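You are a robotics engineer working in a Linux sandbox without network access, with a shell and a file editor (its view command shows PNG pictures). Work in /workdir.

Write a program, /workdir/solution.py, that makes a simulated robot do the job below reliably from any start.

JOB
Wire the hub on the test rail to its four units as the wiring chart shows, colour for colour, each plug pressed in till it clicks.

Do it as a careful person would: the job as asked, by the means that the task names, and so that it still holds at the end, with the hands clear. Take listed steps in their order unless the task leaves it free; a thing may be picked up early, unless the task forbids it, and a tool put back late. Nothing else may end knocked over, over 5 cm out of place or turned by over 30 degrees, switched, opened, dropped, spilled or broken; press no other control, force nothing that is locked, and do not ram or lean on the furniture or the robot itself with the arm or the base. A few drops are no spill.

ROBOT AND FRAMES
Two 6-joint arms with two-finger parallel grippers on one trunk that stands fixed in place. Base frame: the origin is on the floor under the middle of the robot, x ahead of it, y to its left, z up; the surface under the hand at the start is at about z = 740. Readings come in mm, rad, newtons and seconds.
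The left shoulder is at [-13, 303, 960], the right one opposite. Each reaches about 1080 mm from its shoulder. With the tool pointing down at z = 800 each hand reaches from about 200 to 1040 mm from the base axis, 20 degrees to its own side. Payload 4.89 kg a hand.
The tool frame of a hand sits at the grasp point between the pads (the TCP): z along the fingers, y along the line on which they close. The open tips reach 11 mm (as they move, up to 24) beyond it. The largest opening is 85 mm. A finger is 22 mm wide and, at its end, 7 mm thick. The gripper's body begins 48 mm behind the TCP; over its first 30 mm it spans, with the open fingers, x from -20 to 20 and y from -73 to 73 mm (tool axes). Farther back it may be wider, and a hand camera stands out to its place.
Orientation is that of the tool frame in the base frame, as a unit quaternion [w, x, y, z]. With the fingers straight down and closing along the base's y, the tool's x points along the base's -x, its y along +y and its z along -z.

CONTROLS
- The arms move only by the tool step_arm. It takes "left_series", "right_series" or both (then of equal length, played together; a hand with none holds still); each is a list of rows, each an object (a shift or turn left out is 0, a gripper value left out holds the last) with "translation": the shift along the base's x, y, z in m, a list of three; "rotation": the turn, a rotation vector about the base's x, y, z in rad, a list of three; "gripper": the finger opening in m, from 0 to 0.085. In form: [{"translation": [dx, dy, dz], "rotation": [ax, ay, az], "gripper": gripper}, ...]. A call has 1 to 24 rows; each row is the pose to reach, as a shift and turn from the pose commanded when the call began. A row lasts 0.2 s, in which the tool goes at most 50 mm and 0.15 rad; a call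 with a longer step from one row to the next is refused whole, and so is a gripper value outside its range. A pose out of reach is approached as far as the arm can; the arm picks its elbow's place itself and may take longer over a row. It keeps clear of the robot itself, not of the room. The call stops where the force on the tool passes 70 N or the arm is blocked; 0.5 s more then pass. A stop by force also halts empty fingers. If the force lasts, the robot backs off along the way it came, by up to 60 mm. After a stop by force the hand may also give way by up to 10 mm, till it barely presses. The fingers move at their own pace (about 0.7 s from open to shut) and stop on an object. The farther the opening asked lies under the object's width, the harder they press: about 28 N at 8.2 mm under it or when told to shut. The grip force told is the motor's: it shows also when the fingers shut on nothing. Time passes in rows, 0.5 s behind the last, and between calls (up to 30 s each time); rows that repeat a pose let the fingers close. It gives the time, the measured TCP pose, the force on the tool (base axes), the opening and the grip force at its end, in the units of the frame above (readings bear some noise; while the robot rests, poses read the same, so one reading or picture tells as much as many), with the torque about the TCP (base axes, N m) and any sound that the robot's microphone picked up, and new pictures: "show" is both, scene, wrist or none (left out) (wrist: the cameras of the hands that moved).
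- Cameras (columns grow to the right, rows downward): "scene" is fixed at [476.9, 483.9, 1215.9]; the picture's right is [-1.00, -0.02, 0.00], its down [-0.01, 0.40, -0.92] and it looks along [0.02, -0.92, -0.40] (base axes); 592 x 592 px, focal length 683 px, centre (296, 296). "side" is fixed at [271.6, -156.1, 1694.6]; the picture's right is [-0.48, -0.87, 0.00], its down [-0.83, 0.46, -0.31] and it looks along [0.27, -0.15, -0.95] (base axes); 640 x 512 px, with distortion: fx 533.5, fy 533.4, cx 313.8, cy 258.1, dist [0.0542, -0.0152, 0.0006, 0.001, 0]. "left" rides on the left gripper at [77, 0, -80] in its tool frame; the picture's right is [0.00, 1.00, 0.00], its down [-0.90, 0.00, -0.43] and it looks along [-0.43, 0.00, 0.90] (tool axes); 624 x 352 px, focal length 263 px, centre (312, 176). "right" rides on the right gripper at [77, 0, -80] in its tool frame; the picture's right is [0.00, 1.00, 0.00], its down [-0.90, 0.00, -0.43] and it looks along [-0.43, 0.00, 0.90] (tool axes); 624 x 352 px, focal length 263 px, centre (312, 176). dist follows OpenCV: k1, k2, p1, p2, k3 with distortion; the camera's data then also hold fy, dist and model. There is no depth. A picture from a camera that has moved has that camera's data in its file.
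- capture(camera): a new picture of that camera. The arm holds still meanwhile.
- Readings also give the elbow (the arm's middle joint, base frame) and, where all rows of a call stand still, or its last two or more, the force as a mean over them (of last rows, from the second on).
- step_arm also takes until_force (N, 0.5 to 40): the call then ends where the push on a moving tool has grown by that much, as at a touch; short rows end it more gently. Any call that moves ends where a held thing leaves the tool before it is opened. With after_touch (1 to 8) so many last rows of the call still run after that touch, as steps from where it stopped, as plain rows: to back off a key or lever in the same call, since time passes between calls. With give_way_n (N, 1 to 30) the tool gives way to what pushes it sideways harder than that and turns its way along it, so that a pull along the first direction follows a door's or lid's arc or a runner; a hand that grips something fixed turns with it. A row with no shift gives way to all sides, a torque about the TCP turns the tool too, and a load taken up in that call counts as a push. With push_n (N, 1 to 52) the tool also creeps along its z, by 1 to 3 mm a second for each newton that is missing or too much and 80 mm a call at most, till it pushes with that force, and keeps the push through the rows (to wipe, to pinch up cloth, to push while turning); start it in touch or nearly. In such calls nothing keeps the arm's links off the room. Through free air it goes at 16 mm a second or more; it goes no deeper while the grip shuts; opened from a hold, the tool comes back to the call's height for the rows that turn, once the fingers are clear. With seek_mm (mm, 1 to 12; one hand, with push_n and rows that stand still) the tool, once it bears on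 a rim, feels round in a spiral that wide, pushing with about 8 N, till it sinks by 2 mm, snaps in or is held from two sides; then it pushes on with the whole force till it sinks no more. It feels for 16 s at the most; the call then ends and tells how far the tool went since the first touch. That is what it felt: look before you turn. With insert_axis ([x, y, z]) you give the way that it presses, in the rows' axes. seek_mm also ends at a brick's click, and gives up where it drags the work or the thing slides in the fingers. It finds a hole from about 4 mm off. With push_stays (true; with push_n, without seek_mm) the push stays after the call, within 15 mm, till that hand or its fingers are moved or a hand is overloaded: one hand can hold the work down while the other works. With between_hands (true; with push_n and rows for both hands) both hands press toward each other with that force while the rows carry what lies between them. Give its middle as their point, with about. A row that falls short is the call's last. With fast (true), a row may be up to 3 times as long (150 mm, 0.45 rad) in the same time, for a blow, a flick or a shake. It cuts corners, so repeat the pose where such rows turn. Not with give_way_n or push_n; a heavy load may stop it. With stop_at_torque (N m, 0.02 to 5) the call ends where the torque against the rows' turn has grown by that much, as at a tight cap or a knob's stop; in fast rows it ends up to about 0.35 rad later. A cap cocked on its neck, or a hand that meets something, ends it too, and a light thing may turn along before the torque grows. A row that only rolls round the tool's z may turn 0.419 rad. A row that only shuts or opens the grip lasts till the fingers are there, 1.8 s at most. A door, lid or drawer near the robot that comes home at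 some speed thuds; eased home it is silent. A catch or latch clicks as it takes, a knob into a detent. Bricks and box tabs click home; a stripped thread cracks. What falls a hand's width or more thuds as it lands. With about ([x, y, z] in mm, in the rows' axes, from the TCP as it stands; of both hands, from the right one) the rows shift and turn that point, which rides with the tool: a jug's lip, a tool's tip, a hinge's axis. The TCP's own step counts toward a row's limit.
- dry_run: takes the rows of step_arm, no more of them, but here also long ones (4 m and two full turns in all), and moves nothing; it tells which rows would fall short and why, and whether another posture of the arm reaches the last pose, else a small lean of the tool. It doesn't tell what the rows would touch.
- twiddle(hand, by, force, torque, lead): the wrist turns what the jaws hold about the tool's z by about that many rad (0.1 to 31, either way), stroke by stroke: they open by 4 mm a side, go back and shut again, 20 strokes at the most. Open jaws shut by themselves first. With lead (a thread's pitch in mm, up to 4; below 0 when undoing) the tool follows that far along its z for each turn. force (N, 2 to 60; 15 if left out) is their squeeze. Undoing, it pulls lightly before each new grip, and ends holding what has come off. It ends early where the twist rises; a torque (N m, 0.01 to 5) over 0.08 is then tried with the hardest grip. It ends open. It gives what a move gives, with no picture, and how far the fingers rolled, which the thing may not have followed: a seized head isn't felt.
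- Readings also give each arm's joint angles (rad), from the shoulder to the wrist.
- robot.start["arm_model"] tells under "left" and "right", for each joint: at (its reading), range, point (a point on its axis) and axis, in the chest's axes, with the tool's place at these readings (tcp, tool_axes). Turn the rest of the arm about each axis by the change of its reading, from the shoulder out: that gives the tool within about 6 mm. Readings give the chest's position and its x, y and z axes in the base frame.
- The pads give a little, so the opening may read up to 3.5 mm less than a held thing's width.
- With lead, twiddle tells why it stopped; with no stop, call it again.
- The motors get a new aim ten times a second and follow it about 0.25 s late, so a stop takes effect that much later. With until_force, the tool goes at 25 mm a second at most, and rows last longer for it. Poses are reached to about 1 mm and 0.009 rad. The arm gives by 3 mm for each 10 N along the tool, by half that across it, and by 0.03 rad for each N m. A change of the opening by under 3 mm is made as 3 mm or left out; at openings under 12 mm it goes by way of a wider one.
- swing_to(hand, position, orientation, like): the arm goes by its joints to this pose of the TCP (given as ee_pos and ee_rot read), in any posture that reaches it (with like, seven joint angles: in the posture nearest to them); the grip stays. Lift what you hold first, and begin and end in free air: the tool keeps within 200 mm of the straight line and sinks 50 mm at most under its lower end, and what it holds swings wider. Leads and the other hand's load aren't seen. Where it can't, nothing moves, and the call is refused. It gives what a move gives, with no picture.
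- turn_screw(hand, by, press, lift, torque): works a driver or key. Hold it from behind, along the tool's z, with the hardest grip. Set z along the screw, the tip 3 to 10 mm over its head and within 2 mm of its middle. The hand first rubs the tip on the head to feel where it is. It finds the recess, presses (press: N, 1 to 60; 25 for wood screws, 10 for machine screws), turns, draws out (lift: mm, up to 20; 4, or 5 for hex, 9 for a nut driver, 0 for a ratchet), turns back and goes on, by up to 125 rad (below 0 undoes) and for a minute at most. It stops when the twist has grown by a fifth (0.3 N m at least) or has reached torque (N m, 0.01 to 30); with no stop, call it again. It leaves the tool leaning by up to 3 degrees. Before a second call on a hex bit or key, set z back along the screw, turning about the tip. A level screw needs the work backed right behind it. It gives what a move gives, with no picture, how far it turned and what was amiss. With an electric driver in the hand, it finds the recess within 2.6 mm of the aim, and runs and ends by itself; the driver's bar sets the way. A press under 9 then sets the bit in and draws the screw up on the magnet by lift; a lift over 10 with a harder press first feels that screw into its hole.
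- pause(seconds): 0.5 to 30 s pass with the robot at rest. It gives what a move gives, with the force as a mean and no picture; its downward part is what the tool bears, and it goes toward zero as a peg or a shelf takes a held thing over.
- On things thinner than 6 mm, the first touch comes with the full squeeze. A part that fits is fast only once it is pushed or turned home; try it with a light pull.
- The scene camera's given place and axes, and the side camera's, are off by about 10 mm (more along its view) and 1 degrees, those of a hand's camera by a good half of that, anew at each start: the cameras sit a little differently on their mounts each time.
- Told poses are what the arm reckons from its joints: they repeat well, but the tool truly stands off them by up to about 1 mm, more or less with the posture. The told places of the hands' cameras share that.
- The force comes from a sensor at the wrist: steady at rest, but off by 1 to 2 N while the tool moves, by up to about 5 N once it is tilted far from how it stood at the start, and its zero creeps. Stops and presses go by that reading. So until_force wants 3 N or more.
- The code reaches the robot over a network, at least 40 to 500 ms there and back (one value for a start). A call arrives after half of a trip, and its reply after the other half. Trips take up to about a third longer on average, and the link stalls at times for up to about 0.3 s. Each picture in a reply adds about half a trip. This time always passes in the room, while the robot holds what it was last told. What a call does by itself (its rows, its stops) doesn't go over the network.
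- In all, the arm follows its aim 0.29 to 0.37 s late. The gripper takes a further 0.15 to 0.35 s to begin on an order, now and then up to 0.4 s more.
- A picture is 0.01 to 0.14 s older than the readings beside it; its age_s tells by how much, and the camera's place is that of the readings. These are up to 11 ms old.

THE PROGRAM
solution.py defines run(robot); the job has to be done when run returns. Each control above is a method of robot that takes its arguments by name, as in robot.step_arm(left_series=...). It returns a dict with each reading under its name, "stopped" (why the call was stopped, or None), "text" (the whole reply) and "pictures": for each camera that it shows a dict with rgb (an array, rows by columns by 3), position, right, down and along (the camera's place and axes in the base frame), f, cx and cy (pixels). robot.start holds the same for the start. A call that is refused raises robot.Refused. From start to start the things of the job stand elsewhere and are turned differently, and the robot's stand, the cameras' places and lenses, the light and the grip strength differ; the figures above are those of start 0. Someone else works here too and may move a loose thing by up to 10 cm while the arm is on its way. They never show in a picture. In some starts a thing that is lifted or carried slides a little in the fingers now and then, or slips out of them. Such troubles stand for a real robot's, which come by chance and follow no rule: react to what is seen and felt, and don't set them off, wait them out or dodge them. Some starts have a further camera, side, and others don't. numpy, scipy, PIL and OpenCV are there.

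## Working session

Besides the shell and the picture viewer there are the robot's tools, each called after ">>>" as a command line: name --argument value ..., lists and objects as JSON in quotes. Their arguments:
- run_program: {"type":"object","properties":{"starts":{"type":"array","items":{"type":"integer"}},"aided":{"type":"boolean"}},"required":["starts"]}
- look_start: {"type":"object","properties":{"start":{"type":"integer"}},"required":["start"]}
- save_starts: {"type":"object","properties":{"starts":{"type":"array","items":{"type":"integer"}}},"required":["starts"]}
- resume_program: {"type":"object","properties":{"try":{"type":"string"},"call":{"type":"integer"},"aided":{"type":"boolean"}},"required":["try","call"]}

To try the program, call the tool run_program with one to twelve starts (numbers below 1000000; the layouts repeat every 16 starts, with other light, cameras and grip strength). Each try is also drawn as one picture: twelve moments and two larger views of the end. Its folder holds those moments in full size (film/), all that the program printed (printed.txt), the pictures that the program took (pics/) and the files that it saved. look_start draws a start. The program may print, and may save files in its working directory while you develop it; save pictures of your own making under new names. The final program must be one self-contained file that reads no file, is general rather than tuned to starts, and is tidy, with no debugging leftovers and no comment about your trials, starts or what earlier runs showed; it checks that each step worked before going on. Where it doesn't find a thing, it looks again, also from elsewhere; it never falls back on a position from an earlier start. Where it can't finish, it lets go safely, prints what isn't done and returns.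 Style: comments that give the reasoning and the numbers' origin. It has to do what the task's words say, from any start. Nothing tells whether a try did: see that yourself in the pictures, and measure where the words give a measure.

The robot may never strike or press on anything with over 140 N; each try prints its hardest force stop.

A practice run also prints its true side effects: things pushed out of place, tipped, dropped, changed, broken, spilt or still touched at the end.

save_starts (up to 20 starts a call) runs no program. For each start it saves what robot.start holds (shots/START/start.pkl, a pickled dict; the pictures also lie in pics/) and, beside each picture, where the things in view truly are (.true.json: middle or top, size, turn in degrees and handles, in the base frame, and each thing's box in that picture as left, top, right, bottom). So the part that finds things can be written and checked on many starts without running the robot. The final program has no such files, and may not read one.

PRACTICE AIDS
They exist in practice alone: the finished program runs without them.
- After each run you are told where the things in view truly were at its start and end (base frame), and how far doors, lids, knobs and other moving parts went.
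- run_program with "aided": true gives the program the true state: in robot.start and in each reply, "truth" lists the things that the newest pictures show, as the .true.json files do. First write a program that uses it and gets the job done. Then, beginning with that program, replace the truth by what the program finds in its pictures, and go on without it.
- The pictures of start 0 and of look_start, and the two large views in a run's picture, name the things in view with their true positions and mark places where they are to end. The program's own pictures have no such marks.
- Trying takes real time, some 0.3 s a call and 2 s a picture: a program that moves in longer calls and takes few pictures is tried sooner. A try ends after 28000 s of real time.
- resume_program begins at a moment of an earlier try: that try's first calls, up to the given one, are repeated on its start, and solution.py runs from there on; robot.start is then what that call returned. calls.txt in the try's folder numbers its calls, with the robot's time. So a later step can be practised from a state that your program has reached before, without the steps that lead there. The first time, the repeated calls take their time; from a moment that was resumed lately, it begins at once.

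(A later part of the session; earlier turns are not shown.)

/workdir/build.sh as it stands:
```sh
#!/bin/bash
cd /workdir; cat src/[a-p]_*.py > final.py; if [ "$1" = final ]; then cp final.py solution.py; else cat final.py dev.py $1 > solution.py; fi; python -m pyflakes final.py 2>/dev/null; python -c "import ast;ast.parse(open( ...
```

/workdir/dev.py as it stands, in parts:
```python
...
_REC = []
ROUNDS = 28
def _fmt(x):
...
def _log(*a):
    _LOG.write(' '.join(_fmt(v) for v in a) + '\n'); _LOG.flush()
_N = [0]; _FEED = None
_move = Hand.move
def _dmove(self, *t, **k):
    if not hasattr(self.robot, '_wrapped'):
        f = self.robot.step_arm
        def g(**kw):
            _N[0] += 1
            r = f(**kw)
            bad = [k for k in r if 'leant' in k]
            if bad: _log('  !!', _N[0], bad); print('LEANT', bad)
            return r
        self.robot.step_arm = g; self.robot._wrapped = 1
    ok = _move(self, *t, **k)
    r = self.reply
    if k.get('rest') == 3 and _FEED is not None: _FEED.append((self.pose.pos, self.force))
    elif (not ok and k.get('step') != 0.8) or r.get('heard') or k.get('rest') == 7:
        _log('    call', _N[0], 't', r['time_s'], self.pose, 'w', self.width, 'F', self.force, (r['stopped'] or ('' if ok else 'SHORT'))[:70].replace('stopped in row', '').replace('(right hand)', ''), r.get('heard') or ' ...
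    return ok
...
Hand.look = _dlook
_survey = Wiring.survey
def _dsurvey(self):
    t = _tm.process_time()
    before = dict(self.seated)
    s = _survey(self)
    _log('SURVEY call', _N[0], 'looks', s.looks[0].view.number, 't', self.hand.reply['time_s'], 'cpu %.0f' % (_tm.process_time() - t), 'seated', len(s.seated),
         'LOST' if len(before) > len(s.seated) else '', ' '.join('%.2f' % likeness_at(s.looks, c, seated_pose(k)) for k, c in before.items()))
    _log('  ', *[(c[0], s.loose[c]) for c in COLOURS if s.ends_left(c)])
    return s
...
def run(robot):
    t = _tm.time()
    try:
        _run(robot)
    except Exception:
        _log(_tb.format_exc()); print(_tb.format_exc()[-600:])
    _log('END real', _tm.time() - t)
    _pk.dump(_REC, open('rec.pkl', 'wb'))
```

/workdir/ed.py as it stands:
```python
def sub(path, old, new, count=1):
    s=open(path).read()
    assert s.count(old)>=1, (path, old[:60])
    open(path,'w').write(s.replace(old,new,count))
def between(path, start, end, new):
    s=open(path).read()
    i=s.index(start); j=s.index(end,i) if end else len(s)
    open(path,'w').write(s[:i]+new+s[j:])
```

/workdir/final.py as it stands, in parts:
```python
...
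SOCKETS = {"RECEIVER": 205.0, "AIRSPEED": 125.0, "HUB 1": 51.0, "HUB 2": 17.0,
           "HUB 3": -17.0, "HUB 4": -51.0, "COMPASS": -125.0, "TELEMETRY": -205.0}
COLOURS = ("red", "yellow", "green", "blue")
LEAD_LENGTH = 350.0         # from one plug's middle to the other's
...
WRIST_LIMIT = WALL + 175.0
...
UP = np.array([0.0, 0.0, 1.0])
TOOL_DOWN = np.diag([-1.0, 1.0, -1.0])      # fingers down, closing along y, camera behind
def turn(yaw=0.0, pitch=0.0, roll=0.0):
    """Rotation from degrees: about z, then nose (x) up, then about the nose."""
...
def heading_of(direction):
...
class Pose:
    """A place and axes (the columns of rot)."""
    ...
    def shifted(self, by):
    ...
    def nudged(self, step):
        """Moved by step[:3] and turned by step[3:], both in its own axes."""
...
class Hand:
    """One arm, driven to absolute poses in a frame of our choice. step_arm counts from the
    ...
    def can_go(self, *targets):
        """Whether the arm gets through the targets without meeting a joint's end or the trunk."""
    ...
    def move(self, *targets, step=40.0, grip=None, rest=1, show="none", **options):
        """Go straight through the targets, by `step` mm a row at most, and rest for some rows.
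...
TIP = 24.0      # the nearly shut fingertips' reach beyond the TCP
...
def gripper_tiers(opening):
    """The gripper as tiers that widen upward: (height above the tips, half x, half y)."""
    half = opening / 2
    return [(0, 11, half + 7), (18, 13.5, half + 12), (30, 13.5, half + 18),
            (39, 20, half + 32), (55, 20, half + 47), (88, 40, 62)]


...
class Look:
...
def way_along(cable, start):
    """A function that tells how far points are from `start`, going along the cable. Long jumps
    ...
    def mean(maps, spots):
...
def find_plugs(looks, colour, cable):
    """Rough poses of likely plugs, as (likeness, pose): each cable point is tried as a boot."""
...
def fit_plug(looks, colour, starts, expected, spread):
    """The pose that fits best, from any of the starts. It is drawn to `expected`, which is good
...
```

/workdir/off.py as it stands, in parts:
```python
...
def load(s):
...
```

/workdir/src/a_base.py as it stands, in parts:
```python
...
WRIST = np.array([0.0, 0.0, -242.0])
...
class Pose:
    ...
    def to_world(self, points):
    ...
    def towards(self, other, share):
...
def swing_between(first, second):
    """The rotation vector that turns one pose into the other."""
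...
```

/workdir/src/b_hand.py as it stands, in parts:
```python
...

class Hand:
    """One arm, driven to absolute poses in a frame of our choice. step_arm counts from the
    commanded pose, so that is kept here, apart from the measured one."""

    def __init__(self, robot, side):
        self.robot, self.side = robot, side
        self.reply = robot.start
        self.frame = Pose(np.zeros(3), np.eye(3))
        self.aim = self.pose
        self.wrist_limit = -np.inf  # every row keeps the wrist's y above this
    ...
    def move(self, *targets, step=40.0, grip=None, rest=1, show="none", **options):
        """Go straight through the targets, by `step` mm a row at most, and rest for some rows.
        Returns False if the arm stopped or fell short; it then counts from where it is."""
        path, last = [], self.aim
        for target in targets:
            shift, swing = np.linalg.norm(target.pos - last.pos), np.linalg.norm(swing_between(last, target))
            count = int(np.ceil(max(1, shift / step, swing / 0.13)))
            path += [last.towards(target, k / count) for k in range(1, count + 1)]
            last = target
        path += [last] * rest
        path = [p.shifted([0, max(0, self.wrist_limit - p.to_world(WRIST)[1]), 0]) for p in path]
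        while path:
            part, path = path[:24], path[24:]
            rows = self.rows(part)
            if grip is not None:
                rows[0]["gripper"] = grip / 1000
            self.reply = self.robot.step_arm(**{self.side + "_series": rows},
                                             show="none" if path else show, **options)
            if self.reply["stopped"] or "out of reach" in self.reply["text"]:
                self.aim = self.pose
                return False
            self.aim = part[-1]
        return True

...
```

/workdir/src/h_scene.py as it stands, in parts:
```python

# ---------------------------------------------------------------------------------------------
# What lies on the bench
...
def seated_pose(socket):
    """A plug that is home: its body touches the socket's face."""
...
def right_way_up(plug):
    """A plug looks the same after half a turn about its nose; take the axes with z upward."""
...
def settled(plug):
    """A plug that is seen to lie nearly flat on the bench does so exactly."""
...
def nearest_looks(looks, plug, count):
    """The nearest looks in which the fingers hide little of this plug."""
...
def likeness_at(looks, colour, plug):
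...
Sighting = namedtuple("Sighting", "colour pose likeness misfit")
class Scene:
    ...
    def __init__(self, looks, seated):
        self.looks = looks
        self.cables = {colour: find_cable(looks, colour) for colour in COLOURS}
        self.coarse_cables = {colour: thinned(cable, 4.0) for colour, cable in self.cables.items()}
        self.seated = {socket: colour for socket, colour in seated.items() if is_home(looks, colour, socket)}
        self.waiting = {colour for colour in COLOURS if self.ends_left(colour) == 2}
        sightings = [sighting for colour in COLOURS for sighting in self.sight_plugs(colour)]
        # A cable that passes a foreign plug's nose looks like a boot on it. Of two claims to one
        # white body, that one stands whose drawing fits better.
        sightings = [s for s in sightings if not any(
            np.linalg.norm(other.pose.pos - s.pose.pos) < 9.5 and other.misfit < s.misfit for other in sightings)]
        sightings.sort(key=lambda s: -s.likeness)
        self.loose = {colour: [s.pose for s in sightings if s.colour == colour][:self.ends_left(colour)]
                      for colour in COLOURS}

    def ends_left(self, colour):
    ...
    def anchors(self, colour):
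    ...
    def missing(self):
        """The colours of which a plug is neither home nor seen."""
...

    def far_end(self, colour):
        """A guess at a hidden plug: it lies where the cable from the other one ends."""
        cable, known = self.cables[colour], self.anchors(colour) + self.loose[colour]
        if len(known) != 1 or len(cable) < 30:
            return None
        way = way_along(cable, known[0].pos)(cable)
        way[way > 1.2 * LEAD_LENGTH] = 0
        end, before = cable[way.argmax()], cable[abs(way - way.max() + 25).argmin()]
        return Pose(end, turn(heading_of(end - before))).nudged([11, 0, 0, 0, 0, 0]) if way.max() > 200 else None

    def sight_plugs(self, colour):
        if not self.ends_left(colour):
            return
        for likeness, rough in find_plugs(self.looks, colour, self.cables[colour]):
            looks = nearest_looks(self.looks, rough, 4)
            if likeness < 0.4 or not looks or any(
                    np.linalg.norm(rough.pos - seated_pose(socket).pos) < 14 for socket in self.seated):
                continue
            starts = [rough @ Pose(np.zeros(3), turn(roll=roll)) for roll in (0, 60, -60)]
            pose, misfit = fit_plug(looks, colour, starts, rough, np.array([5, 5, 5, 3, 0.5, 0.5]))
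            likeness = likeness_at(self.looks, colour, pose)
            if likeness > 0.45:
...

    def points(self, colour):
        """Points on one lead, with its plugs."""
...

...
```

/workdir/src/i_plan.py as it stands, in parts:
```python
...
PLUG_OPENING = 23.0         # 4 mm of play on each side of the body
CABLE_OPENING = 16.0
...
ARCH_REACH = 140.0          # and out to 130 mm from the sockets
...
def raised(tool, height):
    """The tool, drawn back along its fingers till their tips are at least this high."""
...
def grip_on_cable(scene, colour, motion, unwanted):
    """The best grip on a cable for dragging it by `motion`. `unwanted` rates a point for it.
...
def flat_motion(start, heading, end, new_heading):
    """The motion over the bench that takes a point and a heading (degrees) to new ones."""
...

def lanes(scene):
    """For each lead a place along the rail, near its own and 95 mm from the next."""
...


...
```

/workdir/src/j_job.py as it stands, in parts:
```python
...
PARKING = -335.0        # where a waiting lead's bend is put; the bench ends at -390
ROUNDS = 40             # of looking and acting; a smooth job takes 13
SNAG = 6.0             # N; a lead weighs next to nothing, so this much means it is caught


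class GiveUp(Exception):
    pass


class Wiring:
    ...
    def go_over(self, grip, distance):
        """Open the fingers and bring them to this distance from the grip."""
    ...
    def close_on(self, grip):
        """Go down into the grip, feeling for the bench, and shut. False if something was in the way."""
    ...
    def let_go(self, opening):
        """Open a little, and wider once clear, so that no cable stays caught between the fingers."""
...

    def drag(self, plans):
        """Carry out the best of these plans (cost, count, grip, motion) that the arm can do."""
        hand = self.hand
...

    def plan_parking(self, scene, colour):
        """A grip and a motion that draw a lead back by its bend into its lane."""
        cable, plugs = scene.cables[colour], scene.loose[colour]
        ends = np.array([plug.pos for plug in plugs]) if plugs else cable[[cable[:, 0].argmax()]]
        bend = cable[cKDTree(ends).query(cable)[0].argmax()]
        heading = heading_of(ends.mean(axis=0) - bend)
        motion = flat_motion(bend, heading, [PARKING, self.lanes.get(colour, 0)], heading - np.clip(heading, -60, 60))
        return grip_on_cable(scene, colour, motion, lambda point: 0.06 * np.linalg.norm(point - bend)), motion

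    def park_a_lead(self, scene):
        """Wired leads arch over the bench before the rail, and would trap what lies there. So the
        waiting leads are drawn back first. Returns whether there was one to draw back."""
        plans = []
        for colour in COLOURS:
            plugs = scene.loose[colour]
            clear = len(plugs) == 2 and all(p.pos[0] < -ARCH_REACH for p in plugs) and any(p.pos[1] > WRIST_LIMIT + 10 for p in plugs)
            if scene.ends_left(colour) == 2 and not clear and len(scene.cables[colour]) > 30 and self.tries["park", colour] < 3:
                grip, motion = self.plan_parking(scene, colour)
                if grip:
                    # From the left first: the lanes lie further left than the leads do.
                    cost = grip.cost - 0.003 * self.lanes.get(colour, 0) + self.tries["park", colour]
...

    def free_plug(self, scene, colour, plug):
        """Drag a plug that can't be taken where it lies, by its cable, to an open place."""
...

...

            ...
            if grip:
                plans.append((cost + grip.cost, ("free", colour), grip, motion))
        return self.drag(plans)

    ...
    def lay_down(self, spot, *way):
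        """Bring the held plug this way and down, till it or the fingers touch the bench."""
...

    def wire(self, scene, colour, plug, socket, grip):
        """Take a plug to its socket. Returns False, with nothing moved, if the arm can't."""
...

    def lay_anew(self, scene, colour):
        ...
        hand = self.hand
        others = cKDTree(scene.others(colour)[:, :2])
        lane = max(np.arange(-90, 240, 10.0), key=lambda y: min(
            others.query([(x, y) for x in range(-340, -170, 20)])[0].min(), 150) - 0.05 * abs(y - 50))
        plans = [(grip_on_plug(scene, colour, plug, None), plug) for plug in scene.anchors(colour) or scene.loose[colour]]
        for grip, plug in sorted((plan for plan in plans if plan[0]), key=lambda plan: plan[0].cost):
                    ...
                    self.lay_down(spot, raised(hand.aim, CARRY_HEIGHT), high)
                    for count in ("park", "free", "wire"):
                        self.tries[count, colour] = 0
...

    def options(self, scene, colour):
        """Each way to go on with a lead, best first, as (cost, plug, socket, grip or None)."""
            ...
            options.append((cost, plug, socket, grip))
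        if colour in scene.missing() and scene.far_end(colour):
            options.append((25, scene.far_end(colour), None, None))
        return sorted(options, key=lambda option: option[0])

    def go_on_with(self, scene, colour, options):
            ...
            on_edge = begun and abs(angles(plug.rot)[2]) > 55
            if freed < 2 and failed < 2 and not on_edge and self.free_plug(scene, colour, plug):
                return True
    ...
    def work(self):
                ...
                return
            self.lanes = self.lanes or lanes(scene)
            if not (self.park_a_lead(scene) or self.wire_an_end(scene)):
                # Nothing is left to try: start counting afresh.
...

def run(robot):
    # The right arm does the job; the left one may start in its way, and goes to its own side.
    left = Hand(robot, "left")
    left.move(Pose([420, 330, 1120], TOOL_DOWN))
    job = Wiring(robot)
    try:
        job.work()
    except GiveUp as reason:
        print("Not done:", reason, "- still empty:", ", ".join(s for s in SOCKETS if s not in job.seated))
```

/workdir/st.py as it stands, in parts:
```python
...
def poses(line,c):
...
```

```bash
cd /workdir; python - <<'E'
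import pickle,glob,numpy as np
L=[];R=[];Q=[]
for f in glob.glob('shots/*/start.pkl'):
    s=pickle.load(open(f,'rb')); L.append(s['left_ee_pos']);R.append(s['right_ee_pos']);Q.append(s['right_ee_rot']+s['left_ee_rot'])
L=np.array(L);R=np.array(R);print(len(L),L.min(0),L.max(0),R.min(0),R.max(0),np.linalg.norm(L-R,axis=1).min(), np.abs(Q).min(0),np.abs(Q).max(0))
print([k for k in s if k not in('pictures',)])
E
grep -h "fit_rail" runs/02[45]*/log.txt | cut -c1-150 | head -16; grep -h "cpu" runs/02[45]*/log.txt | awk '{print $9}' | sort -n | tail -3
```

```text
36 [ 471.2  -72.9 1032.6] [ 560.8   38.7 1134.9] [ 340.3 -474.6 1033.5] [ 471.  -385.6 1136. ] 345.87478948313077 [0. 0. 1. 0. 0. 0. 1. 0.] [0.001 0.004 1.    0.002 0.001 0.002 1.    0.001]
['stopped', 'text', 'time_s', 'left_ee_pos', 'left_ee_rot', 'left_ft_force', 'left_torque', 'left_grip_width', 'left_gripper_force', 'left_joint angles', 'left_elbow', 'right_ee_pos', 'right_ee_rot', 'right_ft_force', 'right_torque', 'right_grip_width', 'right_gripper_force', 'right_joint angles', 'right_elbow', 'chest position', 'chest axes', 'arm_model']
    fit_rail_and_mount [<686.5,-268.4,739.7|0,-0,0> [3.8, 0.8, -12.5] [10.7, 1.7, 0.1] 51 0.12]
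    fit_rail_and_mount [<687.1,-269.1,739.9|0,-0,0> [-0.2, 5.4, -12.9] [-3.3, 1.9, 7.5] 50 0.10]
    fit_rail_and_mount [<737.4,-270.7,740.7|-0,-0,0> [2.2, -5.3, 7.6] [-8.0, 2.0, 7.9] 50 0.13]
    fit_rail_and_mount [<686.7,-269.1,740.7|0,-0,0> [4.9, 0.1, 6.2] [5.6, 5.4, 5.1] 47 0.11]
    fit_rail_and_mount [<688.2,-271.2,740.4|-0,-0,0> [-7.4, 0.3, 10.9] [-3.6, 4.6, 15.9] 49 0.17]
    fit_rail_and_mount [<687.6,-270.6,741.8|-0,-0,0> [-1.4, -4.9, -6.0] [4.9, -3.3, -1.2] 50 0.13]
    fit_rail_and_mount [<686.3,-269.1,739.9|0,-0,0> [-1.7, -5.3, -0.9] [1.6, 1.9, 9.3] 50 0.09]
    fit_rail_and_mount [<787.4,-269.8,741.3|-0,-0,0> [-2.0, -3.8, 3.1] [11.1, -2.5, -4.8] 50 0.13]
    fit_rail_and_mount [<686.6,-270.0,739.3|0,-0,0> [0.6, 5.1, 0.3] [-0.7, -1.3, 7.2] 50 0.09]
    fit_rail_and_mount [<687.4,-270.0,739.9|0,-0,0> [-1.3, -0.6, -8.2] [-0.6, -7.6, -7.9] 51 0.15]
    fit_rail_and_mount [<786.7,-269.6,740.7|0,-0,0> [-1.5, 0.9, 2.8] [2.7, 0.3, 3.5] 50 0.07]
    fit_rail_and_mount [<687.1,-268.7,741.1|0,-0,0> [-3.0, -5.6, -5.0] [0.7, -6.9, -4.7] 50 0.10]
    fit_rail_and_mount [<687.0,-268.7,740.1|0,-0,0> [0.8, 0.3, 4.5] [-8.9, 5.4, -4.5] 47 0.07]
    fit_rail_and_mount [<736.8,-269.8,741.2|0,-0,0> [-3.6, 4.6, -1.6] [3.1, 3.0, 1.8] 50 0.08]
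    fit_rail_and_mount [<686.7,-269.7,739.9|-0,-0,0> [3.1, 2.5, 7.0] [-9.6, -7.7, -5.5] 49 0.16]
    fit_rail_and_mount [<686.7,-269.6,740.5|0,-0,0> [-1.1, -1.7, -2.6] [-1.1, -7.0, -1.4] 49 0.07]
46
46
48
```

```bash
cd /workdir; python - <<'E'
from ed import *
sub('src/e_leads.py',"""    return [(0, 11, half + 7), (18, 13.5, half + 12), (30, 13.5, half + 18),""","""    return [(0, 11, half + 7), (6, 11, half + 13), (18, 13.5, half + 13), (30, 13.5, half + 18),""")
# the scene keeps no looks
sub('src/h_scene.py',"        self.looks = looks\n","")
sub('src/h_scene.py',"self.sight_plugs(colour)]","self.sight_plugs(looks, colour)]")
between('src/h_scene.py',"    def sight_plugs(self, colour):","    def points(self",'''    def sight_plugs(self, looks, colour):
        if not self.ends_left(colour):
            return
        for likeness, rough in find_plugs(looks, colour, self.cables[colour]):
            near = nearest_looks(looks, rough, 4)
            wired = any(np.linalg.norm(rough.pos - seated_pose(socket).pos) < 14 for socket in self.seated)
            if likeness < 0.4 or wired or not near:
                continue
            starts = [rough @ Pose(np.zeros(3), turn(roll=roll)) for roll in (0, 60, -60)]
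            pose, misfit = fit_plug(near, colour, starts, rough, np.array([5, 5, 5, 3, 0.5, 0.5]))
            likeness = likeness_at(looks, colour, pose)
            if likeness > 0.45:
                yield Sighting(colour, settled(right_way_up(pose)), likeness, misfit)

''')
between('src/h_scene.py',"    def far_end(self, colour):","    def sight_plugs",'''    def hidden_plugs(self, colour):
        """A guess at a plug that isn't seen: it lies where the cable from the other one ends."""
        cable, known = self.cables[colour], self.anchors(colour) + self.loose[colour]
        if len(known) != 1 or len(cable) < 30:
            return []
        way = way_along(cable, known[0].pos)(cable)
        way[way > 1.2 * LEAD_LENGTH] = 0
        if way.max() < 200:
            return []
        end, before = cable[way.argmax()], cable[abs(way - way.max() + 25).argmin()]
        return [Pose(end, turn(heading_of(end - before))).nudged([11, 0, 0, 0, 0, 0])]

''')
between('src/i_plan.py',"def lanes(scene):","# ------",'''def is_parked(scene, colour):
    """Whether a waiting lead is beyond the arches' reach, with a plug that is free of the wall."""
    plugs = scene.loose[colour] + scene.hidden_plugs(colour)
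    return (len(plugs) == 2 and all(plug.pos[0] < -ARCH_REACH for plug in plugs)
            and any(plug.pos[1] > WRIST_LIMIT + 10 for plug in plugs))


def lanes(scene):
    """For each lead that has to move a place along the rail, near its own and 95 mm from the next
    (a lead lies about 50 mm wide, and a finger needs room beside it)."""
    middles = {colour: cable[:, 1].mean() for colour, cable in scene.cables.items() if len(cable)}
    if not middles:
        return {}
    order = sorted(middles, key=middles.get)
    steps = 95.0 * np.arange(len(order))
    even = isotonic_regression([middles[colour] for colour in order] - steps).x
    places = np.clip(even, -105, 250 - steps[-1]) + steps
    return {colour: place for colour, place in zip(order, places)
            if abs(place - middles[colour]) > 20 or not is_parked(scene, colour)}


def free_lane(scene, colour, near, enough):
    """A place along the rail, near the given one, with `enough` room to the other leads."""
    others = cKDTree(scene.others(colour)[:, :2])

    def worth(y):
        room_beside = others.query([(x, y) for x in range(-340, -170, 20)])[0].min()
        return min(room_beside, enough) - 0.05 * abs(y - near)

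    return max(np.arange(-100, 240, 10.0), key=worth)


''')
between('src/j_job.py',"    def plan_parking(self","    def free_plug(self",'''    def plan_parking(self, scene, colour):
        """A plan to draw a lead back by its bend into its lane, or None."""
        cable, plugs = scene.cables[colour], scene.loose[colour] + scene.hidden_plugs(colour)
        ends = np.array([plug.pos for plug in plugs]) if plugs else cable[[cable[:, 0].argmax()]]
        bend = cable[cKDTree(ends).query(cable)[0].argmax()]
        lane = self.lanes[colour] if colour in self.lanes else free_lane(scene, colour, bend[1], 60)
        heading = heading_of(ends.mean(axis=0) - bend)
        motion = flat_motion(bend, heading, [PARKING, lane], heading - np.clip(heading, -60, 60))
        grip = grip_on_cable(scene, colour, motion, lambda point: 0.06 * np.linalg.norm(point - bend))
        # From the left first: the lanes keep off the wall, so they lie further left than the leads.
        return grip and Drag(grip.cost - 0.003 * lane + self.tries["park", colour], colour, grip, motion)

    def park_a_lead(self, scene):
        """Wired leads arch over the bench before the rail, and would trap what lies there. So the
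        waiting leads are drawn back first. Returns whether there was one to draw back."""
        due = [colour for colour in COLOURS if colour in scene.waiting and len(scene.cables[colour]) > 30
               and (colour in self.lanes or not is_parked(scene, colour)) and self.tries["park", colour] < 3]
        return self.drag("park", [self.plan_parking(scene, colour) for colour in due])

''')
between('src/j_job.py',"    def drag(self, plans):","    def plan_parking",'''    def drag(self, purpose, plans):
        """Carry out the best of these plans that the arm can do. Returns whether there was one."""
        hand = self.hand
        for _, colour, grip, motion in sorted(filter(None, plans), key=lambda plan: plan.cost):
            end = motion @ grip.tool
            if not hand.can_go(raised(grip.tool, 100), grip.tool, end, raised(end, 110)):
                continue
            self.tries[purpose, colour] += 1
            self.tries["wire", colour] = 0
            if self.go_over(grip, 12) and self.close_on(grip) and 1 < hand.width < 7:
                self.lanes.pop(colour, None)
                start = hand.aim.shifted(6 * UP)    # clear of cables that lie in the way
                if hand.move(start, motion @ start, step=10, until_force=SNAG):
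                    hand.move(motion @ start.shifted(-4.5 * UP), step=2, until_force=5)
            self.let_go(CABLE_OPENING)
            return True
        return False

''')
sub('src/j_job.py','''plans.append((cost + grip.cost, ("free", colour), grip, motion))
        return self.drag(plans)''','''plans.append(Drag(cost + grip.cost, colour, grip, motion))
        return self.drag("free", plans)''')
sub('src/j_job.py','''        others = cKDTree(scene.others(colour)[:, :2])
        lane = max(np.arange(-90, 240, 10.0), key=lambda y: min(
            others.query([(x, y) for x in range(-340, -170, 20)])[0].min(), 150) - 0.05 * abs(y - 50))
''','''        lane = free_lane(scene, colour, 50, 150)
''')
sub('src/j_job.py','''                    for count in ("park", "free", "wire"):''','''                    self.lanes.pop(colour, None)
                    for count in ("park", "free", "wire"):''')
sub('src/j_job.py','''        if colour in scene.missing() and scene.far_end(colour):
            options.append((25, scene.far_end(colour), None, None))
''','''        options += [(25, plug, None, None) for plug in scene.hidden_plugs(colour)]
''')
sub('src/j_job.py',"if freed < 2 and failed < 2 and not on_edge and","if freed < 2 and not on_edge and")
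sub('src/j_job.py','''class GiveUp(Exception):
    pass
''','''Drag = namedtuple("Drag", "cost colour grip motion")


class GiveUp(Exception):
    pass
''')
sub('src/j_job.py','''is caught


Drag''','''is caught

Drag''')
sub('src/j_job.py',"            self.lanes = self.lanes or lanes(scene)\n","            if self.lanes is None:\n                self.lanes = lanes(scene)\n")
sub('src/j_job.py',"ROUNDS = 40 ","ROUNDS = 70 ")
between('src/j_job.py',"def run(robot):",None,'''def run(robot):
    job = Wiring(robot)
    try:
        # The right arm does the job; the left one may start in its way, and goes to its own side.
        left = Hand(robot, "left")
        if not any(left.move(Pose([420, y, 1120], TOOL_DOWN)) for y in (330, 400)):
            raise GiveUp("the left arm could not make room")
        job.work()
    except (GiveUp, robot.Refused) as reason:
        if job.hand.width > 1:
            job.let_go(job.hand.width + 8)
        print("Not done:", reason, "- still empty:", ", ".join(s for s in SOCKETS if s not in job.seated))
''')
# dev
sub('dev.py',"ROUNDS = 28","ROUNDS = 36")
sub('dev.py',"""    before = dict(self.seated)
    s = _survey(self)
    _log('SURVEY call', _N[0], 'looks', s.looks[0].view.number,""","""    before = dict(self.seated); first = len(_REC); _HOME.clear()
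    s = _survey(self)
    _log('SURVEY call', _N[0], 'looks', first,""")
sub('dev.py',"""' '.join('%.2f' % likeness_at(s.looks, c, seated_pose(k)) for k, c in before.items()))""","""'')""")
sub('dev.py',"_survey = Wiring.survey","_HOME = []\n_survey = Wiring.survey")
sub('dev.py',"elif (not ok and k.get('step') != 0.8)","elif (not ok and (k.get('step') != 0.8 or np.linalg.norm(t[-1].pos - self.aim.pos) > 5.5))")
sub('dev.py',"    _log('END real', _tm.time() - t)","    import resource\n    _log('END real', _tm.time() - t, 'MB', resource.getrusage(0).ru_maxrss // 1024, 'grip', _G)")
sub('dev.py',"            bad = [k","            _G[0] = max(_G[0], r.get('right_gripper_force', 0))\n            bad = [k")
sub('dev.py',"_N = [0];","_G = [0]; _N = [0];")
E
./build.sh; grep -n "far_end\|\.looks" final.py dev.py
```

```text
(no output)
```

```bash
cd /workdir; python - <<'E'
from ed import *
sub('src/b_hand.py','''        path, last = [], self.aim
        for target in targets:
            shift, swing = np.linalg.norm(target.pos - last.pos), np.linalg.norm(swing_between(last, target))
            count = int(np.ceil(max(1, shift / step, swing / 0.13)))
            path += [last.towards(target, k / count) for k in range(1, count + 1)]
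            last = target
        path += [last] * rest
        path = [p.shifted([0, max(0, self.wrist_limit - p.to_world(WRIST)[1]), 0]) for p in path]
''','''        path = in_steps([self.aim, *targets], step, 0.13)
        path = [p.shifted([0, max(0, self.wrist_limit - p.to_world(WRIST)[1]), 0]) for p in path]
        path = in_steps([self.aim, *path], 49, 0.145)       # a row's limits are 50 mm and 0.15 rad
        path += [path[-1] if path else self.aim] * rest
''')
sub('src/b_hand.py','''class Hand:
''','''def in_steps(poses, step, swing):
    """The way from the first pose through the others, cut into steps of so many mm and rad."""
    path = []
    for start, end in zip(poses[:-1], poses[1:]):
        lengths = np.linalg.norm(end.pos - start.pos) / step, np.linalg.norm(swing_between(start, end)) / swing
        count = int(np.ceil(max(1, *lengths)))
        path += [start.towards(end, k / count) for k in range(1, count + 1)]
    return path


class Hand:
''')
sub('src/j_job.py','''        if job.hand.width > 1:
            job.let_go(job.hand.width + 8)
''','''        job.empty_hand()
''')
sub('src/j_job.py','''    def wire(self, scene''','''    def empty_hand(self):
        """Set down whatever is still held, clear of the units, and let go."""
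        hand = self.hand
        if 1 < hand.width < 18:
            over = hand.aim.shifted([min(0, -60 - hand.aim.pos[0]), 0, 0])
            self.lay_down(over.shifted((4 - over.to_world([0, 0, TIP])[2]) * UP), over)
            self.let_go(PLUG_OPENING)

    def wire(self, scene''')
E
./build.sh
```

```text
(no output)
```

>>> run_program --starts '[38,43,34,36,33,42,44,46]' --aided true

```text
start 38: the program ran to its end; ended at 1417 s after 540 calls; force stops 0; side effects: none; picture: runs/026_start38/film.png
truly, at the start (base frame, mm): red signal lead middle [549.0, -304.0, 744.0]; red lead plug middle [640.0, -308.0, 745.0], turned -110.0 degrees; red lead plug middle [636.0, -357.0, 745.0], turned -111.0 degrees; yellow signal lead middle [497.0, -68.0, 743.0]; yellow lead plug middle [594.0, -61.0, 745.0], turned -100.0 degrees; yellow lead plug middle [585.0, -108.0, 745.0], turned -100.0 degrees; green signal lead middle [455.0, -440.0, 743.0]; green lead plug middle [535.0, -387.0, 745.0], turned -71.0 degrees; green lead plug middle [551.0, -432.0, 745.0], turned -71.0 degrees; blue signal lead middle [532.0, -246.0, 746.0]; blue lead plug middle [623.0, -235.0, 746.0], turned -93.0 degrees; blue lead plug middle [595.0, -187.0, 749.0], turned 172.0 degrees; tail servo middle [587.0, 78.0, 762.0], turned 0.0 degrees; tail servo middle [587.0, 130.0, 762.0], turned 0.0 degrees; servo arm middle [487.0, 181.0, 759.0], turned -90.0 degrees
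truly, at the end (base frame, mm): red signal lead middle [608.0, -150.0, 775.0]; red lead plug middle [678.0, -252.0, 794.0], turned -95.0 degrees; red lead plug middle [679.0, -66.0, 794.0], turned -87.0 degrees; yellow signal lead middle [606.0, -218.0, 781.0]; yellow lead plug middle [679.0, -287.0, 794.0], turned -91.0 degrees; yellow lead plug middle [679.0, -145.0, 794.0], turned -90.0 degrees; green signal lead middle [598.0, -307.0, 776.0]; green lead plug middle [679.0, -219.0, 794.0], turned -90.0 degrees; green lead plug middle [679.0, -395.0, 794.0], turned -91.0 degrees; blue signal lead middle [601.0, -384.0, 794.0]; blue lead plug middle [678.0, -475.0, 794.0], turned -90.0 degrees; blue lead plug middle [679.0, -321.0, 794.0], turned -90.0 degrees; wiring chart middle [852.0, -311.0, 873.0], turned -93.0 degrees; servo arm middle [487.0, 289.0, 759.0], turned -90.0 degrees; thumb nut middle [487.0, 235.0, 764.0], turned -90.0 degrees; clamp bar middle [487.0, 385.0, 746.0], turned -90.0 degrees

start 43: the program ran to its end; ended at 1143 s after 493 calls; force stops 0; side effects: none; picture: runs/026_start43/film.png
truly, at the start (base frame, mm): red signal lead middle [579.0, -243.0, 743.0]; red lead plug middle [670.0, -212.0, 745.0], turned -86.0 degrees; red lead plug middle [674.0, -260.0, 745.0], turned -86.0 degrees; yellow signal lead middle [428.0, -187.0, 743.0]; yellow lead plug middle [519.0, -156.0, 745.0], turned -85.0 degrees; yellow lead plug middle [523.0, -204.0, 745.0], turned -85.0 degrees; green signal lead middle [485.0, -426.0, 743.0]; green lead plug middle [579.0, -409.0, 745.0], turned -94.0 degrees; green lead plug middle [576.0, -457.0, 745.0], turned -94.0 degrees; blue signal lead middle [544.0, -326.0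, 743.0]; blue lead plug middle [635.0, -293.0, 745.0], turned -85.0 degrees; blue lead plug middle [640.0, -341.0, 745.0], turned -85.0 degrees; tail servo middle [587.0, 78.0, 762.0], turned 0.0 degrees; servo arm middle [487.0, 181.0, 759.0], turned -90.0 degrees; tail servo middle [587.0, 130.0, 762.0], turned 0.0 degrees; thumb nut middle [487.0, 235.0, 764.0], turned -90.0 degrees
truly, at the end (base frame, mm): red signal lead middle [598.0, -159.0, 779.0]; red lead plug middle [679.0, -65.0, 794.0], turned -89.0 degrees; red lead plug middle [679.0, -253.0, 794.0], turned -91.0 degrees; yellow signal lead middle [592.0, -215.0, 780.0]; yellow lead plug middle [679.0, -145.0, 795.0], turned -90.0 degrees; yellow lead plug middle [679.0, -287.0, 794.0], turned -91.0 degrees; green signal lead middle [595.0, -306.0, 782.0]; green lead plug middle [679.0, -219.0, 794.0], turned -88.0 degrees; green lead plug middle [679.0, -394.0, 794.0], turned -92.0 degrees; blue signal lead middle [592.0, -398.0, 783.0]; blue lead plug middle [679.0, -321.0, 795.0], turned -89.0 degrees; blue lead plug middle [679.0, -475.0, 794.0], turned -90.0 degrees; wiring chart middle [862.0, -242.0, 873.0], turned -95.0 degrees; servo arm middle [487.0, 289.0, 759.0], turned -90.0 degrees; thumb nut middle [487.0, 235.0, 764.0], turned -90.0 degrees; clamp bar middle [487.0, 385.0, 746.0], turned -90.0 degrees

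start 34: the program ran to its end; ended at 865 s after 379 calls; force stops 0; side effects: none; picture: runs/026_start34/film.png
truly, at the start (base frame, mm): red signal lead middle [534.0, -329.0, 743.0]; red lead plug middle [631.0, -334.0, 745.0], turned -107.0 degrees; red lead plug middle [617.0, -380.0, 745.0], turned -107.0 degrees; yellow signal lead middle [468.0, -126.0, 743.0]; yellow lead plug middle [551.0, -76.0, 745.0], turned -73.0 degrees; yellow lead plug middle [565.0, -121.0, 745.0], turned -73.0 degrees; green signal lead middle [565.0, -418.0, 743.0]; green lead plug middle [660.0, -432.0, 745.0], turned -113.0 degrees; green lead plug middle [641.0, -476.0, 745.0], turned -113.0 degrees; blue signal lead middle [572.0, -210.0, 743.0]; blue lead plug middle [667.0, -193.0, 745.0], turned -94.0 degrees; blue lead plug middle [664.0, -240.0, 745.0], turned -94.0 degrees; tail servo middle [587.0, 78.0, 762.0], turned 0.0 degrees; tail servo middle [587.0, 130.0, 762.0], turned 0.0 degrees; servo arm middle [487.0, 181.0, 759.0], turned -90.0 degrees; thumb nut middle [487.0, 235.0, 764.0], turned -90.0 degrees
truly, at the end (base frame, mm): red signal lead middle [612.0, -157.0, 779.0]; red lead plug middle [679.0, -253.0, 794.0], turned -90.0 degrees; red lead plug middle [679.0, -65.0, 794.0], turned -90.0 degrees; yellow signal lead middle [606.0, -218.0, 782.0]; yellow lead plug middle [679.0, -287.0, 794.0], turned -90.0 degrees; yellow lead plug middle [679.0, -145.0, 794.0], turned -90.0 degrees; green signal lead middle [597.0, -307.0, 779.0]; green lead plug middle [679.0, -219.0, 794.0], turned -89.0 degrees; green lead plug middle [679.0, -395.0, 794.0], turned -91.0 degrees; blue signal lead middle [593.0, -397.0, 779.0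]; blue lead plug middle [679.0, -321.0, 794.0], turned -90.0 degrees; blue lead plug middle [679.0, -475.0, 794.0], turned -91.0 degrees; wiring chart middle [851.0, -282.0, 873.0], turned -93.0 degrees; servo arm middle [487.0, 289.0, 759.0], turned -90.0 degrees; thumb nut middle [487.0, 235.0, 764.0], turned -90.0 degrees; clamp bar middle [487.0, 385.0, 746.0], turned -90.0 degrees

start 36: the program ran to its end; ended at 1259 s after 493 calls; force stops 0; side effects: none; picture: runs/026_start36/film.png
truly, at the start (base frame, mm): red signal lead middle [541.0, -344.0, 744.0]; red lead plug middle [607.0, -273.0, 745.0], turned -57.0 degrees; red lead plug middle [633.0, -314.0, 745.0], turned -57.0 degrees; yellow signal lead middle [525.0, -117.0, 743.0]; yellow lead plug middle [620.0, -99.0, 745.0], turned -94.0 degrees; yellow lead plug middle [617.0, -147.0, 745.0], turned -94.0 degrees; green signal lead middle [477.0, -363.0, 743.0]; green lead plug middle [567.0, -396.0, 745.0], turned -124.0 degrees; green lead plug middle [539.0, -437.0, 745.0], turned -126.0 degrees; blue signal lead middle [578.0, -215.0, 743.0]; blue lead plug middle [668.0, -179.0, 745.0], turned -83.0 degrees; blue lead plug middle [674.0, -227.0, 745.0], turned -83.0 degrees; tail servo middle [587.0, 78.0, 762.0], turned 0.0 degrees; tail servo middle [587.0, 130.0, 762.0], turned 0.0 degrees; servo arm middle [487.0, 181.0, 759.0], turned -90.0 degrees; thumb nut middle [487.0, 235.0, 764.0], turned -90.0 degrees
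truly, at the end (base frame, mm): red signal lead middle [598.0, -159.0, 777.0]; red lead plug middle [679.0, -65.0, 794.0], turned -88.0 degrees; red lead plug middle [679.0, -252.0, 794.0], turned -91.0 degrees; yellow signal lead middle [612.0, -218.0, 770.0]; yellow lead plug middle [679.0, -287.0, 794.0], turned -90.0 degrees; yellow lead plug middle [679.0, -145.0, 794.0], turned -89.0 degrees; green signal lead middle [619.0, -306.0, 774.0]; green lead plug middle [679.0, -394.0, 794.0], turned -94.0 degrees; green lead plug middle [677.0, -220.0, 793.0], turned -82.0 degrees; blue signal lead middle [593.0, -397.0, 779.0]; blue lead plug middle [679.0, -321.0, 794.0], turned -90.0 degrees; blue lead plug middle [679.0, -475.0, 794.0], turned -91.0 degrees; wiring chart middle [834.0, -210.0, 873.0], turned -89.0 degrees; servo arm middle [487.0, 289.0, 759.0], turned -90.0 degrees; thumb nut middle [487.0, 235.0, 764.0], turned -90.0 degrees; clamp bar middle [487.0, 385.0, 746.0], turned -90.0 degrees

start 33: the program ran to its end; ended at 890 s after 384 calls; force stops 0; side effects: none; picture: runs/026_start33/film.png
truly, at the start (base frame, mm): red signal lead middle [532.0, -321.0, 743.0]; red lead plug middle [628.0, -312.0, 745.0], turned -99.0 degrees; red lead plug middle [621.0, -360.0, 745.0], turned -99.0 degrees; yellow signal lead middle [446.0, -145.0, 744.0]; yellow lead plug middle [535.0, -106.0, 745.0], turned -79.0 degrees; yellow lead plug middle [540.0, -151.0, 745.0], turned -79.0 degrees; green signal lead middle [570.0, -392.0, 743.0]; green lead plug middle [668.0, -409.0, 745.0], turned -125.0 degrees; green lead plug middle [641.0, -448.0, 745.0], turned -125.0 degrees; blue signal lead middle [523.0, -156.0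, 743.0]; blue lead plug middle [620.0, -142.0, 745.0], turned -97.0 degrees; blue lead plug middle [612.0, -190.0, 745.0], turned -96.0 degrees; tail servo middle [587.0, 78.0, 762.0], turned 0.0 degrees; tail servo middle [587.0, 130.0, 762.0], turned 0.0 degrees; servo arm middle [487.0, 181.0, 759.0], turned -90.0 degrees; thumb nut middle [487.0, 235.0, 764.0], turned -90.0 degrees
truly, at the end (base frame, mm): red signal lead middle [612.0, -157.0, 778.0]; red lead plug middle [679.0, -252.0, 794.0], turned -91.0 degrees; red lead plug middle [679.0, -65.0, 794.0], turned -90.0 degrees; yellow signal lead middle [607.0, -217.0, 781.0]; yellow lead plug middle [679.0, -286.0, 794.0], turned -94.0 degrees; yellow lead plug middle [679.0, -145.0, 794.0], turned -89.0 degrees; green signal lead middle [596.0, -313.0, 778.0]; green lead plug middle [678.0, -220.0, 794.0], turned -85.0 degrees; green lead plug middle [679.0, -394.0, 794.0], turned -94.0 degrees; blue signal lead middle [593.0, -397.0, 778.0]; blue lead plug middle [679.0, -321.0, 794.0], turned -90.0 degrees; blue lead plug middle [679.0, -475.0, 794.0], turned -91.0 degrees; wiring chart middle [855.0, -181.0, 873.0], turned -92.0 degrees; servo arm middle [487.0, 289.0, 759.0], turned -90.0 degrees; thumb nut middle [487.0, 235.0, 764.0], turned -90.0 degrees; clamp bar middle [487.0, 385.0, 746.0], turned -90.0 degrees

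start 42: the program ran to its end; ended at 921 s after 415 calls; force stops 0; side effects: none; picture: runs/026_start42/film.png
truly, at the start (base frame, mm): red signal lead middle [574.0, -414.0, 743.0]; red lead plug middle [666.0, -384.0, 745.0], turned -87.0 degrees; red lead plug middle [669.0, -432.0, 745.0], turned -87.0 degrees; yellow signal lead middle [544.0, -142.0, 743.0]; yellow lead plug middle [626.0, -91.0, 745.0], turned -72.0 degrees; yellow lead plug middle [640.0, -137.0, 745.0], turned -72.0 degrees; green signal lead middle [557.0, -330.0, 743.0]; green lead plug middle [644.0, -289.0, 745.0], turned -79.0 degrees; green lead plug middle [653.0, -336.0, 745.0], turned -79.0 degrees; blue signal lead middle [491.0, -272.0, 743.0]; blue lead plug middle [577.0, -226.0, 745.0], turned -76.0 degrees; blue lead plug middle [588.0, -273.0, 745.0], turned -76.0 degrees; tail servo middle [587.0, 78.0, 762.0], turned 0.0 degrees; tail servo middle [587.0, 130.0, 762.0], turned 0.0 degrees; servo arm middle [487.0, 181.0, 759.0], turned -90.0 degrees; thumb nut middle [487.0, 235.0, 764.0], turned -90.0 degrees
truly, at the end (base frame, mm): red signal lead middle [611.0, -158.0, 779.0]; red lead plug middle [679.0, -253.0, 794.0], turned -90.0 degrees; red lead plug middle [679.0, -65.0, 794.0], turned -88.0 degrees; yellow signal lead middle [606.0, -219.0, 779.0]; yellow lead plug middle [679.0, -286.0, 794.0], turned -91.0 degrees; yellow lead plug middle [679.0, -145.0, 794.0], turned -86.0 degrees; green signal lead middle [596.0, -306.0, 780.0]; green lead plug middle [679.0, -219.0, 794.0], turned -89.0 degrees; green lead plug middle [679.0, -394.0, 794.0], turned -92.0 degrees; blue signal lead middle [592.0, -398.0, 780.0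]; blue lead plug middle [679.0, -321.0, 794.0], turned -89.0 degrees; blue lead plug middle [679.0, -475.0, 794.0], turned -90.0 degrees; wiring chart middle [866.0, -266.0, 873.0], turned -95.0 degrees; servo arm middle [487.0, 289.0, 759.0], turned -90.0 degrees; thumb nut middle [487.0, 235.0, 764.0], turned -90.0 degrees; clamp bar middle [487.0, 385.0, 746.0], turned -90.0 degrees

start 44: the program ran to its end; ended at 1011 s after 405 calls; force stops 0; side effects: none; picture: runs/026_start44/film.png
truly, at the start (base frame, mm): red signal lead middle [556.0, -302.0, 743.0]; red lead plug middle [652.0, -296.0, 745.0], turned -100.0 degrees; red lead plug middle [643.0, -343.0, 745.0], turned -100.0 degrees; yellow signal lead middle [488.0, -135.0, 743.0]; yellow lead plug middle [572.0, -81.0, 745.0], turned -66.0 degrees; yellow lead plug middle [574.0, -114.0, 745.0], turned -60.0 degrees; green signal lead middle [640.0, -368.0, 743.0]; green lead plug middle [715.0, -308.0, 745.0], turned -103.0 degrees; green lead plug middle [704.0, -355.0, 745.0], turned -103.0 degrees; blue signal lead middle [533.0, -228.0, 743.0]; blue lead plug middle [623.0, -203.0, 745.0], turned -90.0 degrees; blue lead plug middle [630.0, -249.0, 745.0], turned -90.0 degrees; servo arm middle [537.0, 181.0, 759.0], turned -90.0 degrees; tail servo middle [637.0, 78.0, 762.0], turned 0.0 degrees; tail servo middle [637.0, 130.0, 762.0], turned 0.0 degrees; thumb nut middle [537.0, 235.0, 764.0], turned -90.0 degrees
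truly, at the end (base frame, mm): red signal lead middle [663.0, -156.0, 776.0]; red lead plug middle [729.0, -252.0, 794.0], turned -93.0 degrees; red lead plug middle [729.0, -65.0, 794.0], turned -90.0 degrees; yellow signal lead middle [656.0, -218.0, 783.0]; yellow lead plug middle [729.0, -287.0, 794.0], turned -91.0 degrees; yellow lead plug middle [729.0, -145.0, 794.0], turned -88.0 degrees; green signal lead middle [658.0, -322.0, 777.0]; green lead plug middle [729.0, -219.0, 794.0], turned -90.0 degrees; green lead plug middle [729.0, -395.0, 794.0], turned -91.0 degrees; blue signal lead middle [643.0, -397.0, 778.0]; blue lead plug middle [729.0, -321.0, 794.0], turned -88.0 degrees; blue lead plug middle [729.0, -475.0, 794.0], turned -92.0 degrees; wiring chart middle [881.0, -181.0, 873.0], turned -90.0 degrees; servo arm middle [537.0, 289.0, 759.0], turned -90.0 degrees; thumb nut middle [537.0, 235.0, 764.0], turned -90.0 degrees; clamp bar middle [537.0, 385.0, 746.0], turned -90.0 degrees

start 46: the program ran to its end; ended at 1487 s after 556 calls; force stops 0; side effects: none; picture: runs/026_start46/film.png
truly, at the start (base frame, mm): red signal lead middle [512.0, -332.0, 744.0]; red lead plug middle [604.0, -338.0, 745.0], turned -110.0 degrees; red lead plug middle [599.0, -381.0, 745.0], turned -107.0 degrees; yellow signal lead middle [474.0, -35.0, 743.0]; yellow lead plug middle [566.0, -65.0, 745.0], turned -122.0 degrees; yellow lead plug middle [540.0, -106.0, 745.0], turned -122.0 degrees; green signal lead middle [424.0, -390.0, 743.0]; green lead plug middle [511.0, -413.0, 745.0], turned -117.0 degrees; green lead plug middle [509.0, -433.0, 745.0], turned -107.0 degrees; blue signal lead middle [521.0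, -255.0, 745.0]; blue lead plug middle [600.0, -197.0, 745.0], turned -68.0 degrees; blue lead plug middle [614.0, -243.0, 745.0], turned -67.0 degrees; tail servo middle [587.0, 78.0, 762.0], turned 0.0 degrees; tail servo middle [587.0, 130.0, 762.0], turned 0.0 degrees; servo arm middle [487.0, 181.0, 759.0], turned -90.0 degrees; thumb nut middle [487.0, 235.0, 764.0], turned -90.0 degrees
truly, at the end (base frame, mm): red signal lead middle [613.0, -166.0, 786.0]; red lead plug middle [679.0, -252.0, 794.0], turned -92.0 degrees; red lead plug middle [679.0, -65.0, 794.0], turned -90.0 degrees; yellow signal lead middle [606.0, -214.0, 771.0]; yellow lead plug middle [679.0, -287.0, 794.0], turned -91.0 degrees; yellow lead plug middle [679.0, -145.0, 794.0], turned -89.0 degrees; green signal lead middle [597.0, -311.0, 775.0]; green lead plug middle [678.0, -220.0, 794.0], turned -82.0 degrees; green lead plug middle [679.0, -395.0, 794.0], turned -91.0 degrees; blue signal lead middle [593.0, -397.0, 778.0]; blue lead plug middle [679.0, -321.0, 794.0], turned -90.0 degrees; blue lead plug middle [679.0, -475.0, 794.0], turned -91.0 degrees; wiring chart middle [871.0, -260.0, 873.0], turned -90.0 degrees; servo arm middle [487.0, 289.0, 759.0], turned -90.0 degrees; thumb nut middle [487.0, 235.0, 764.0], turned -90.0 degrees; clamp bar middle [487.0, 385.0, 746.0], turned -90.0 degrees
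```

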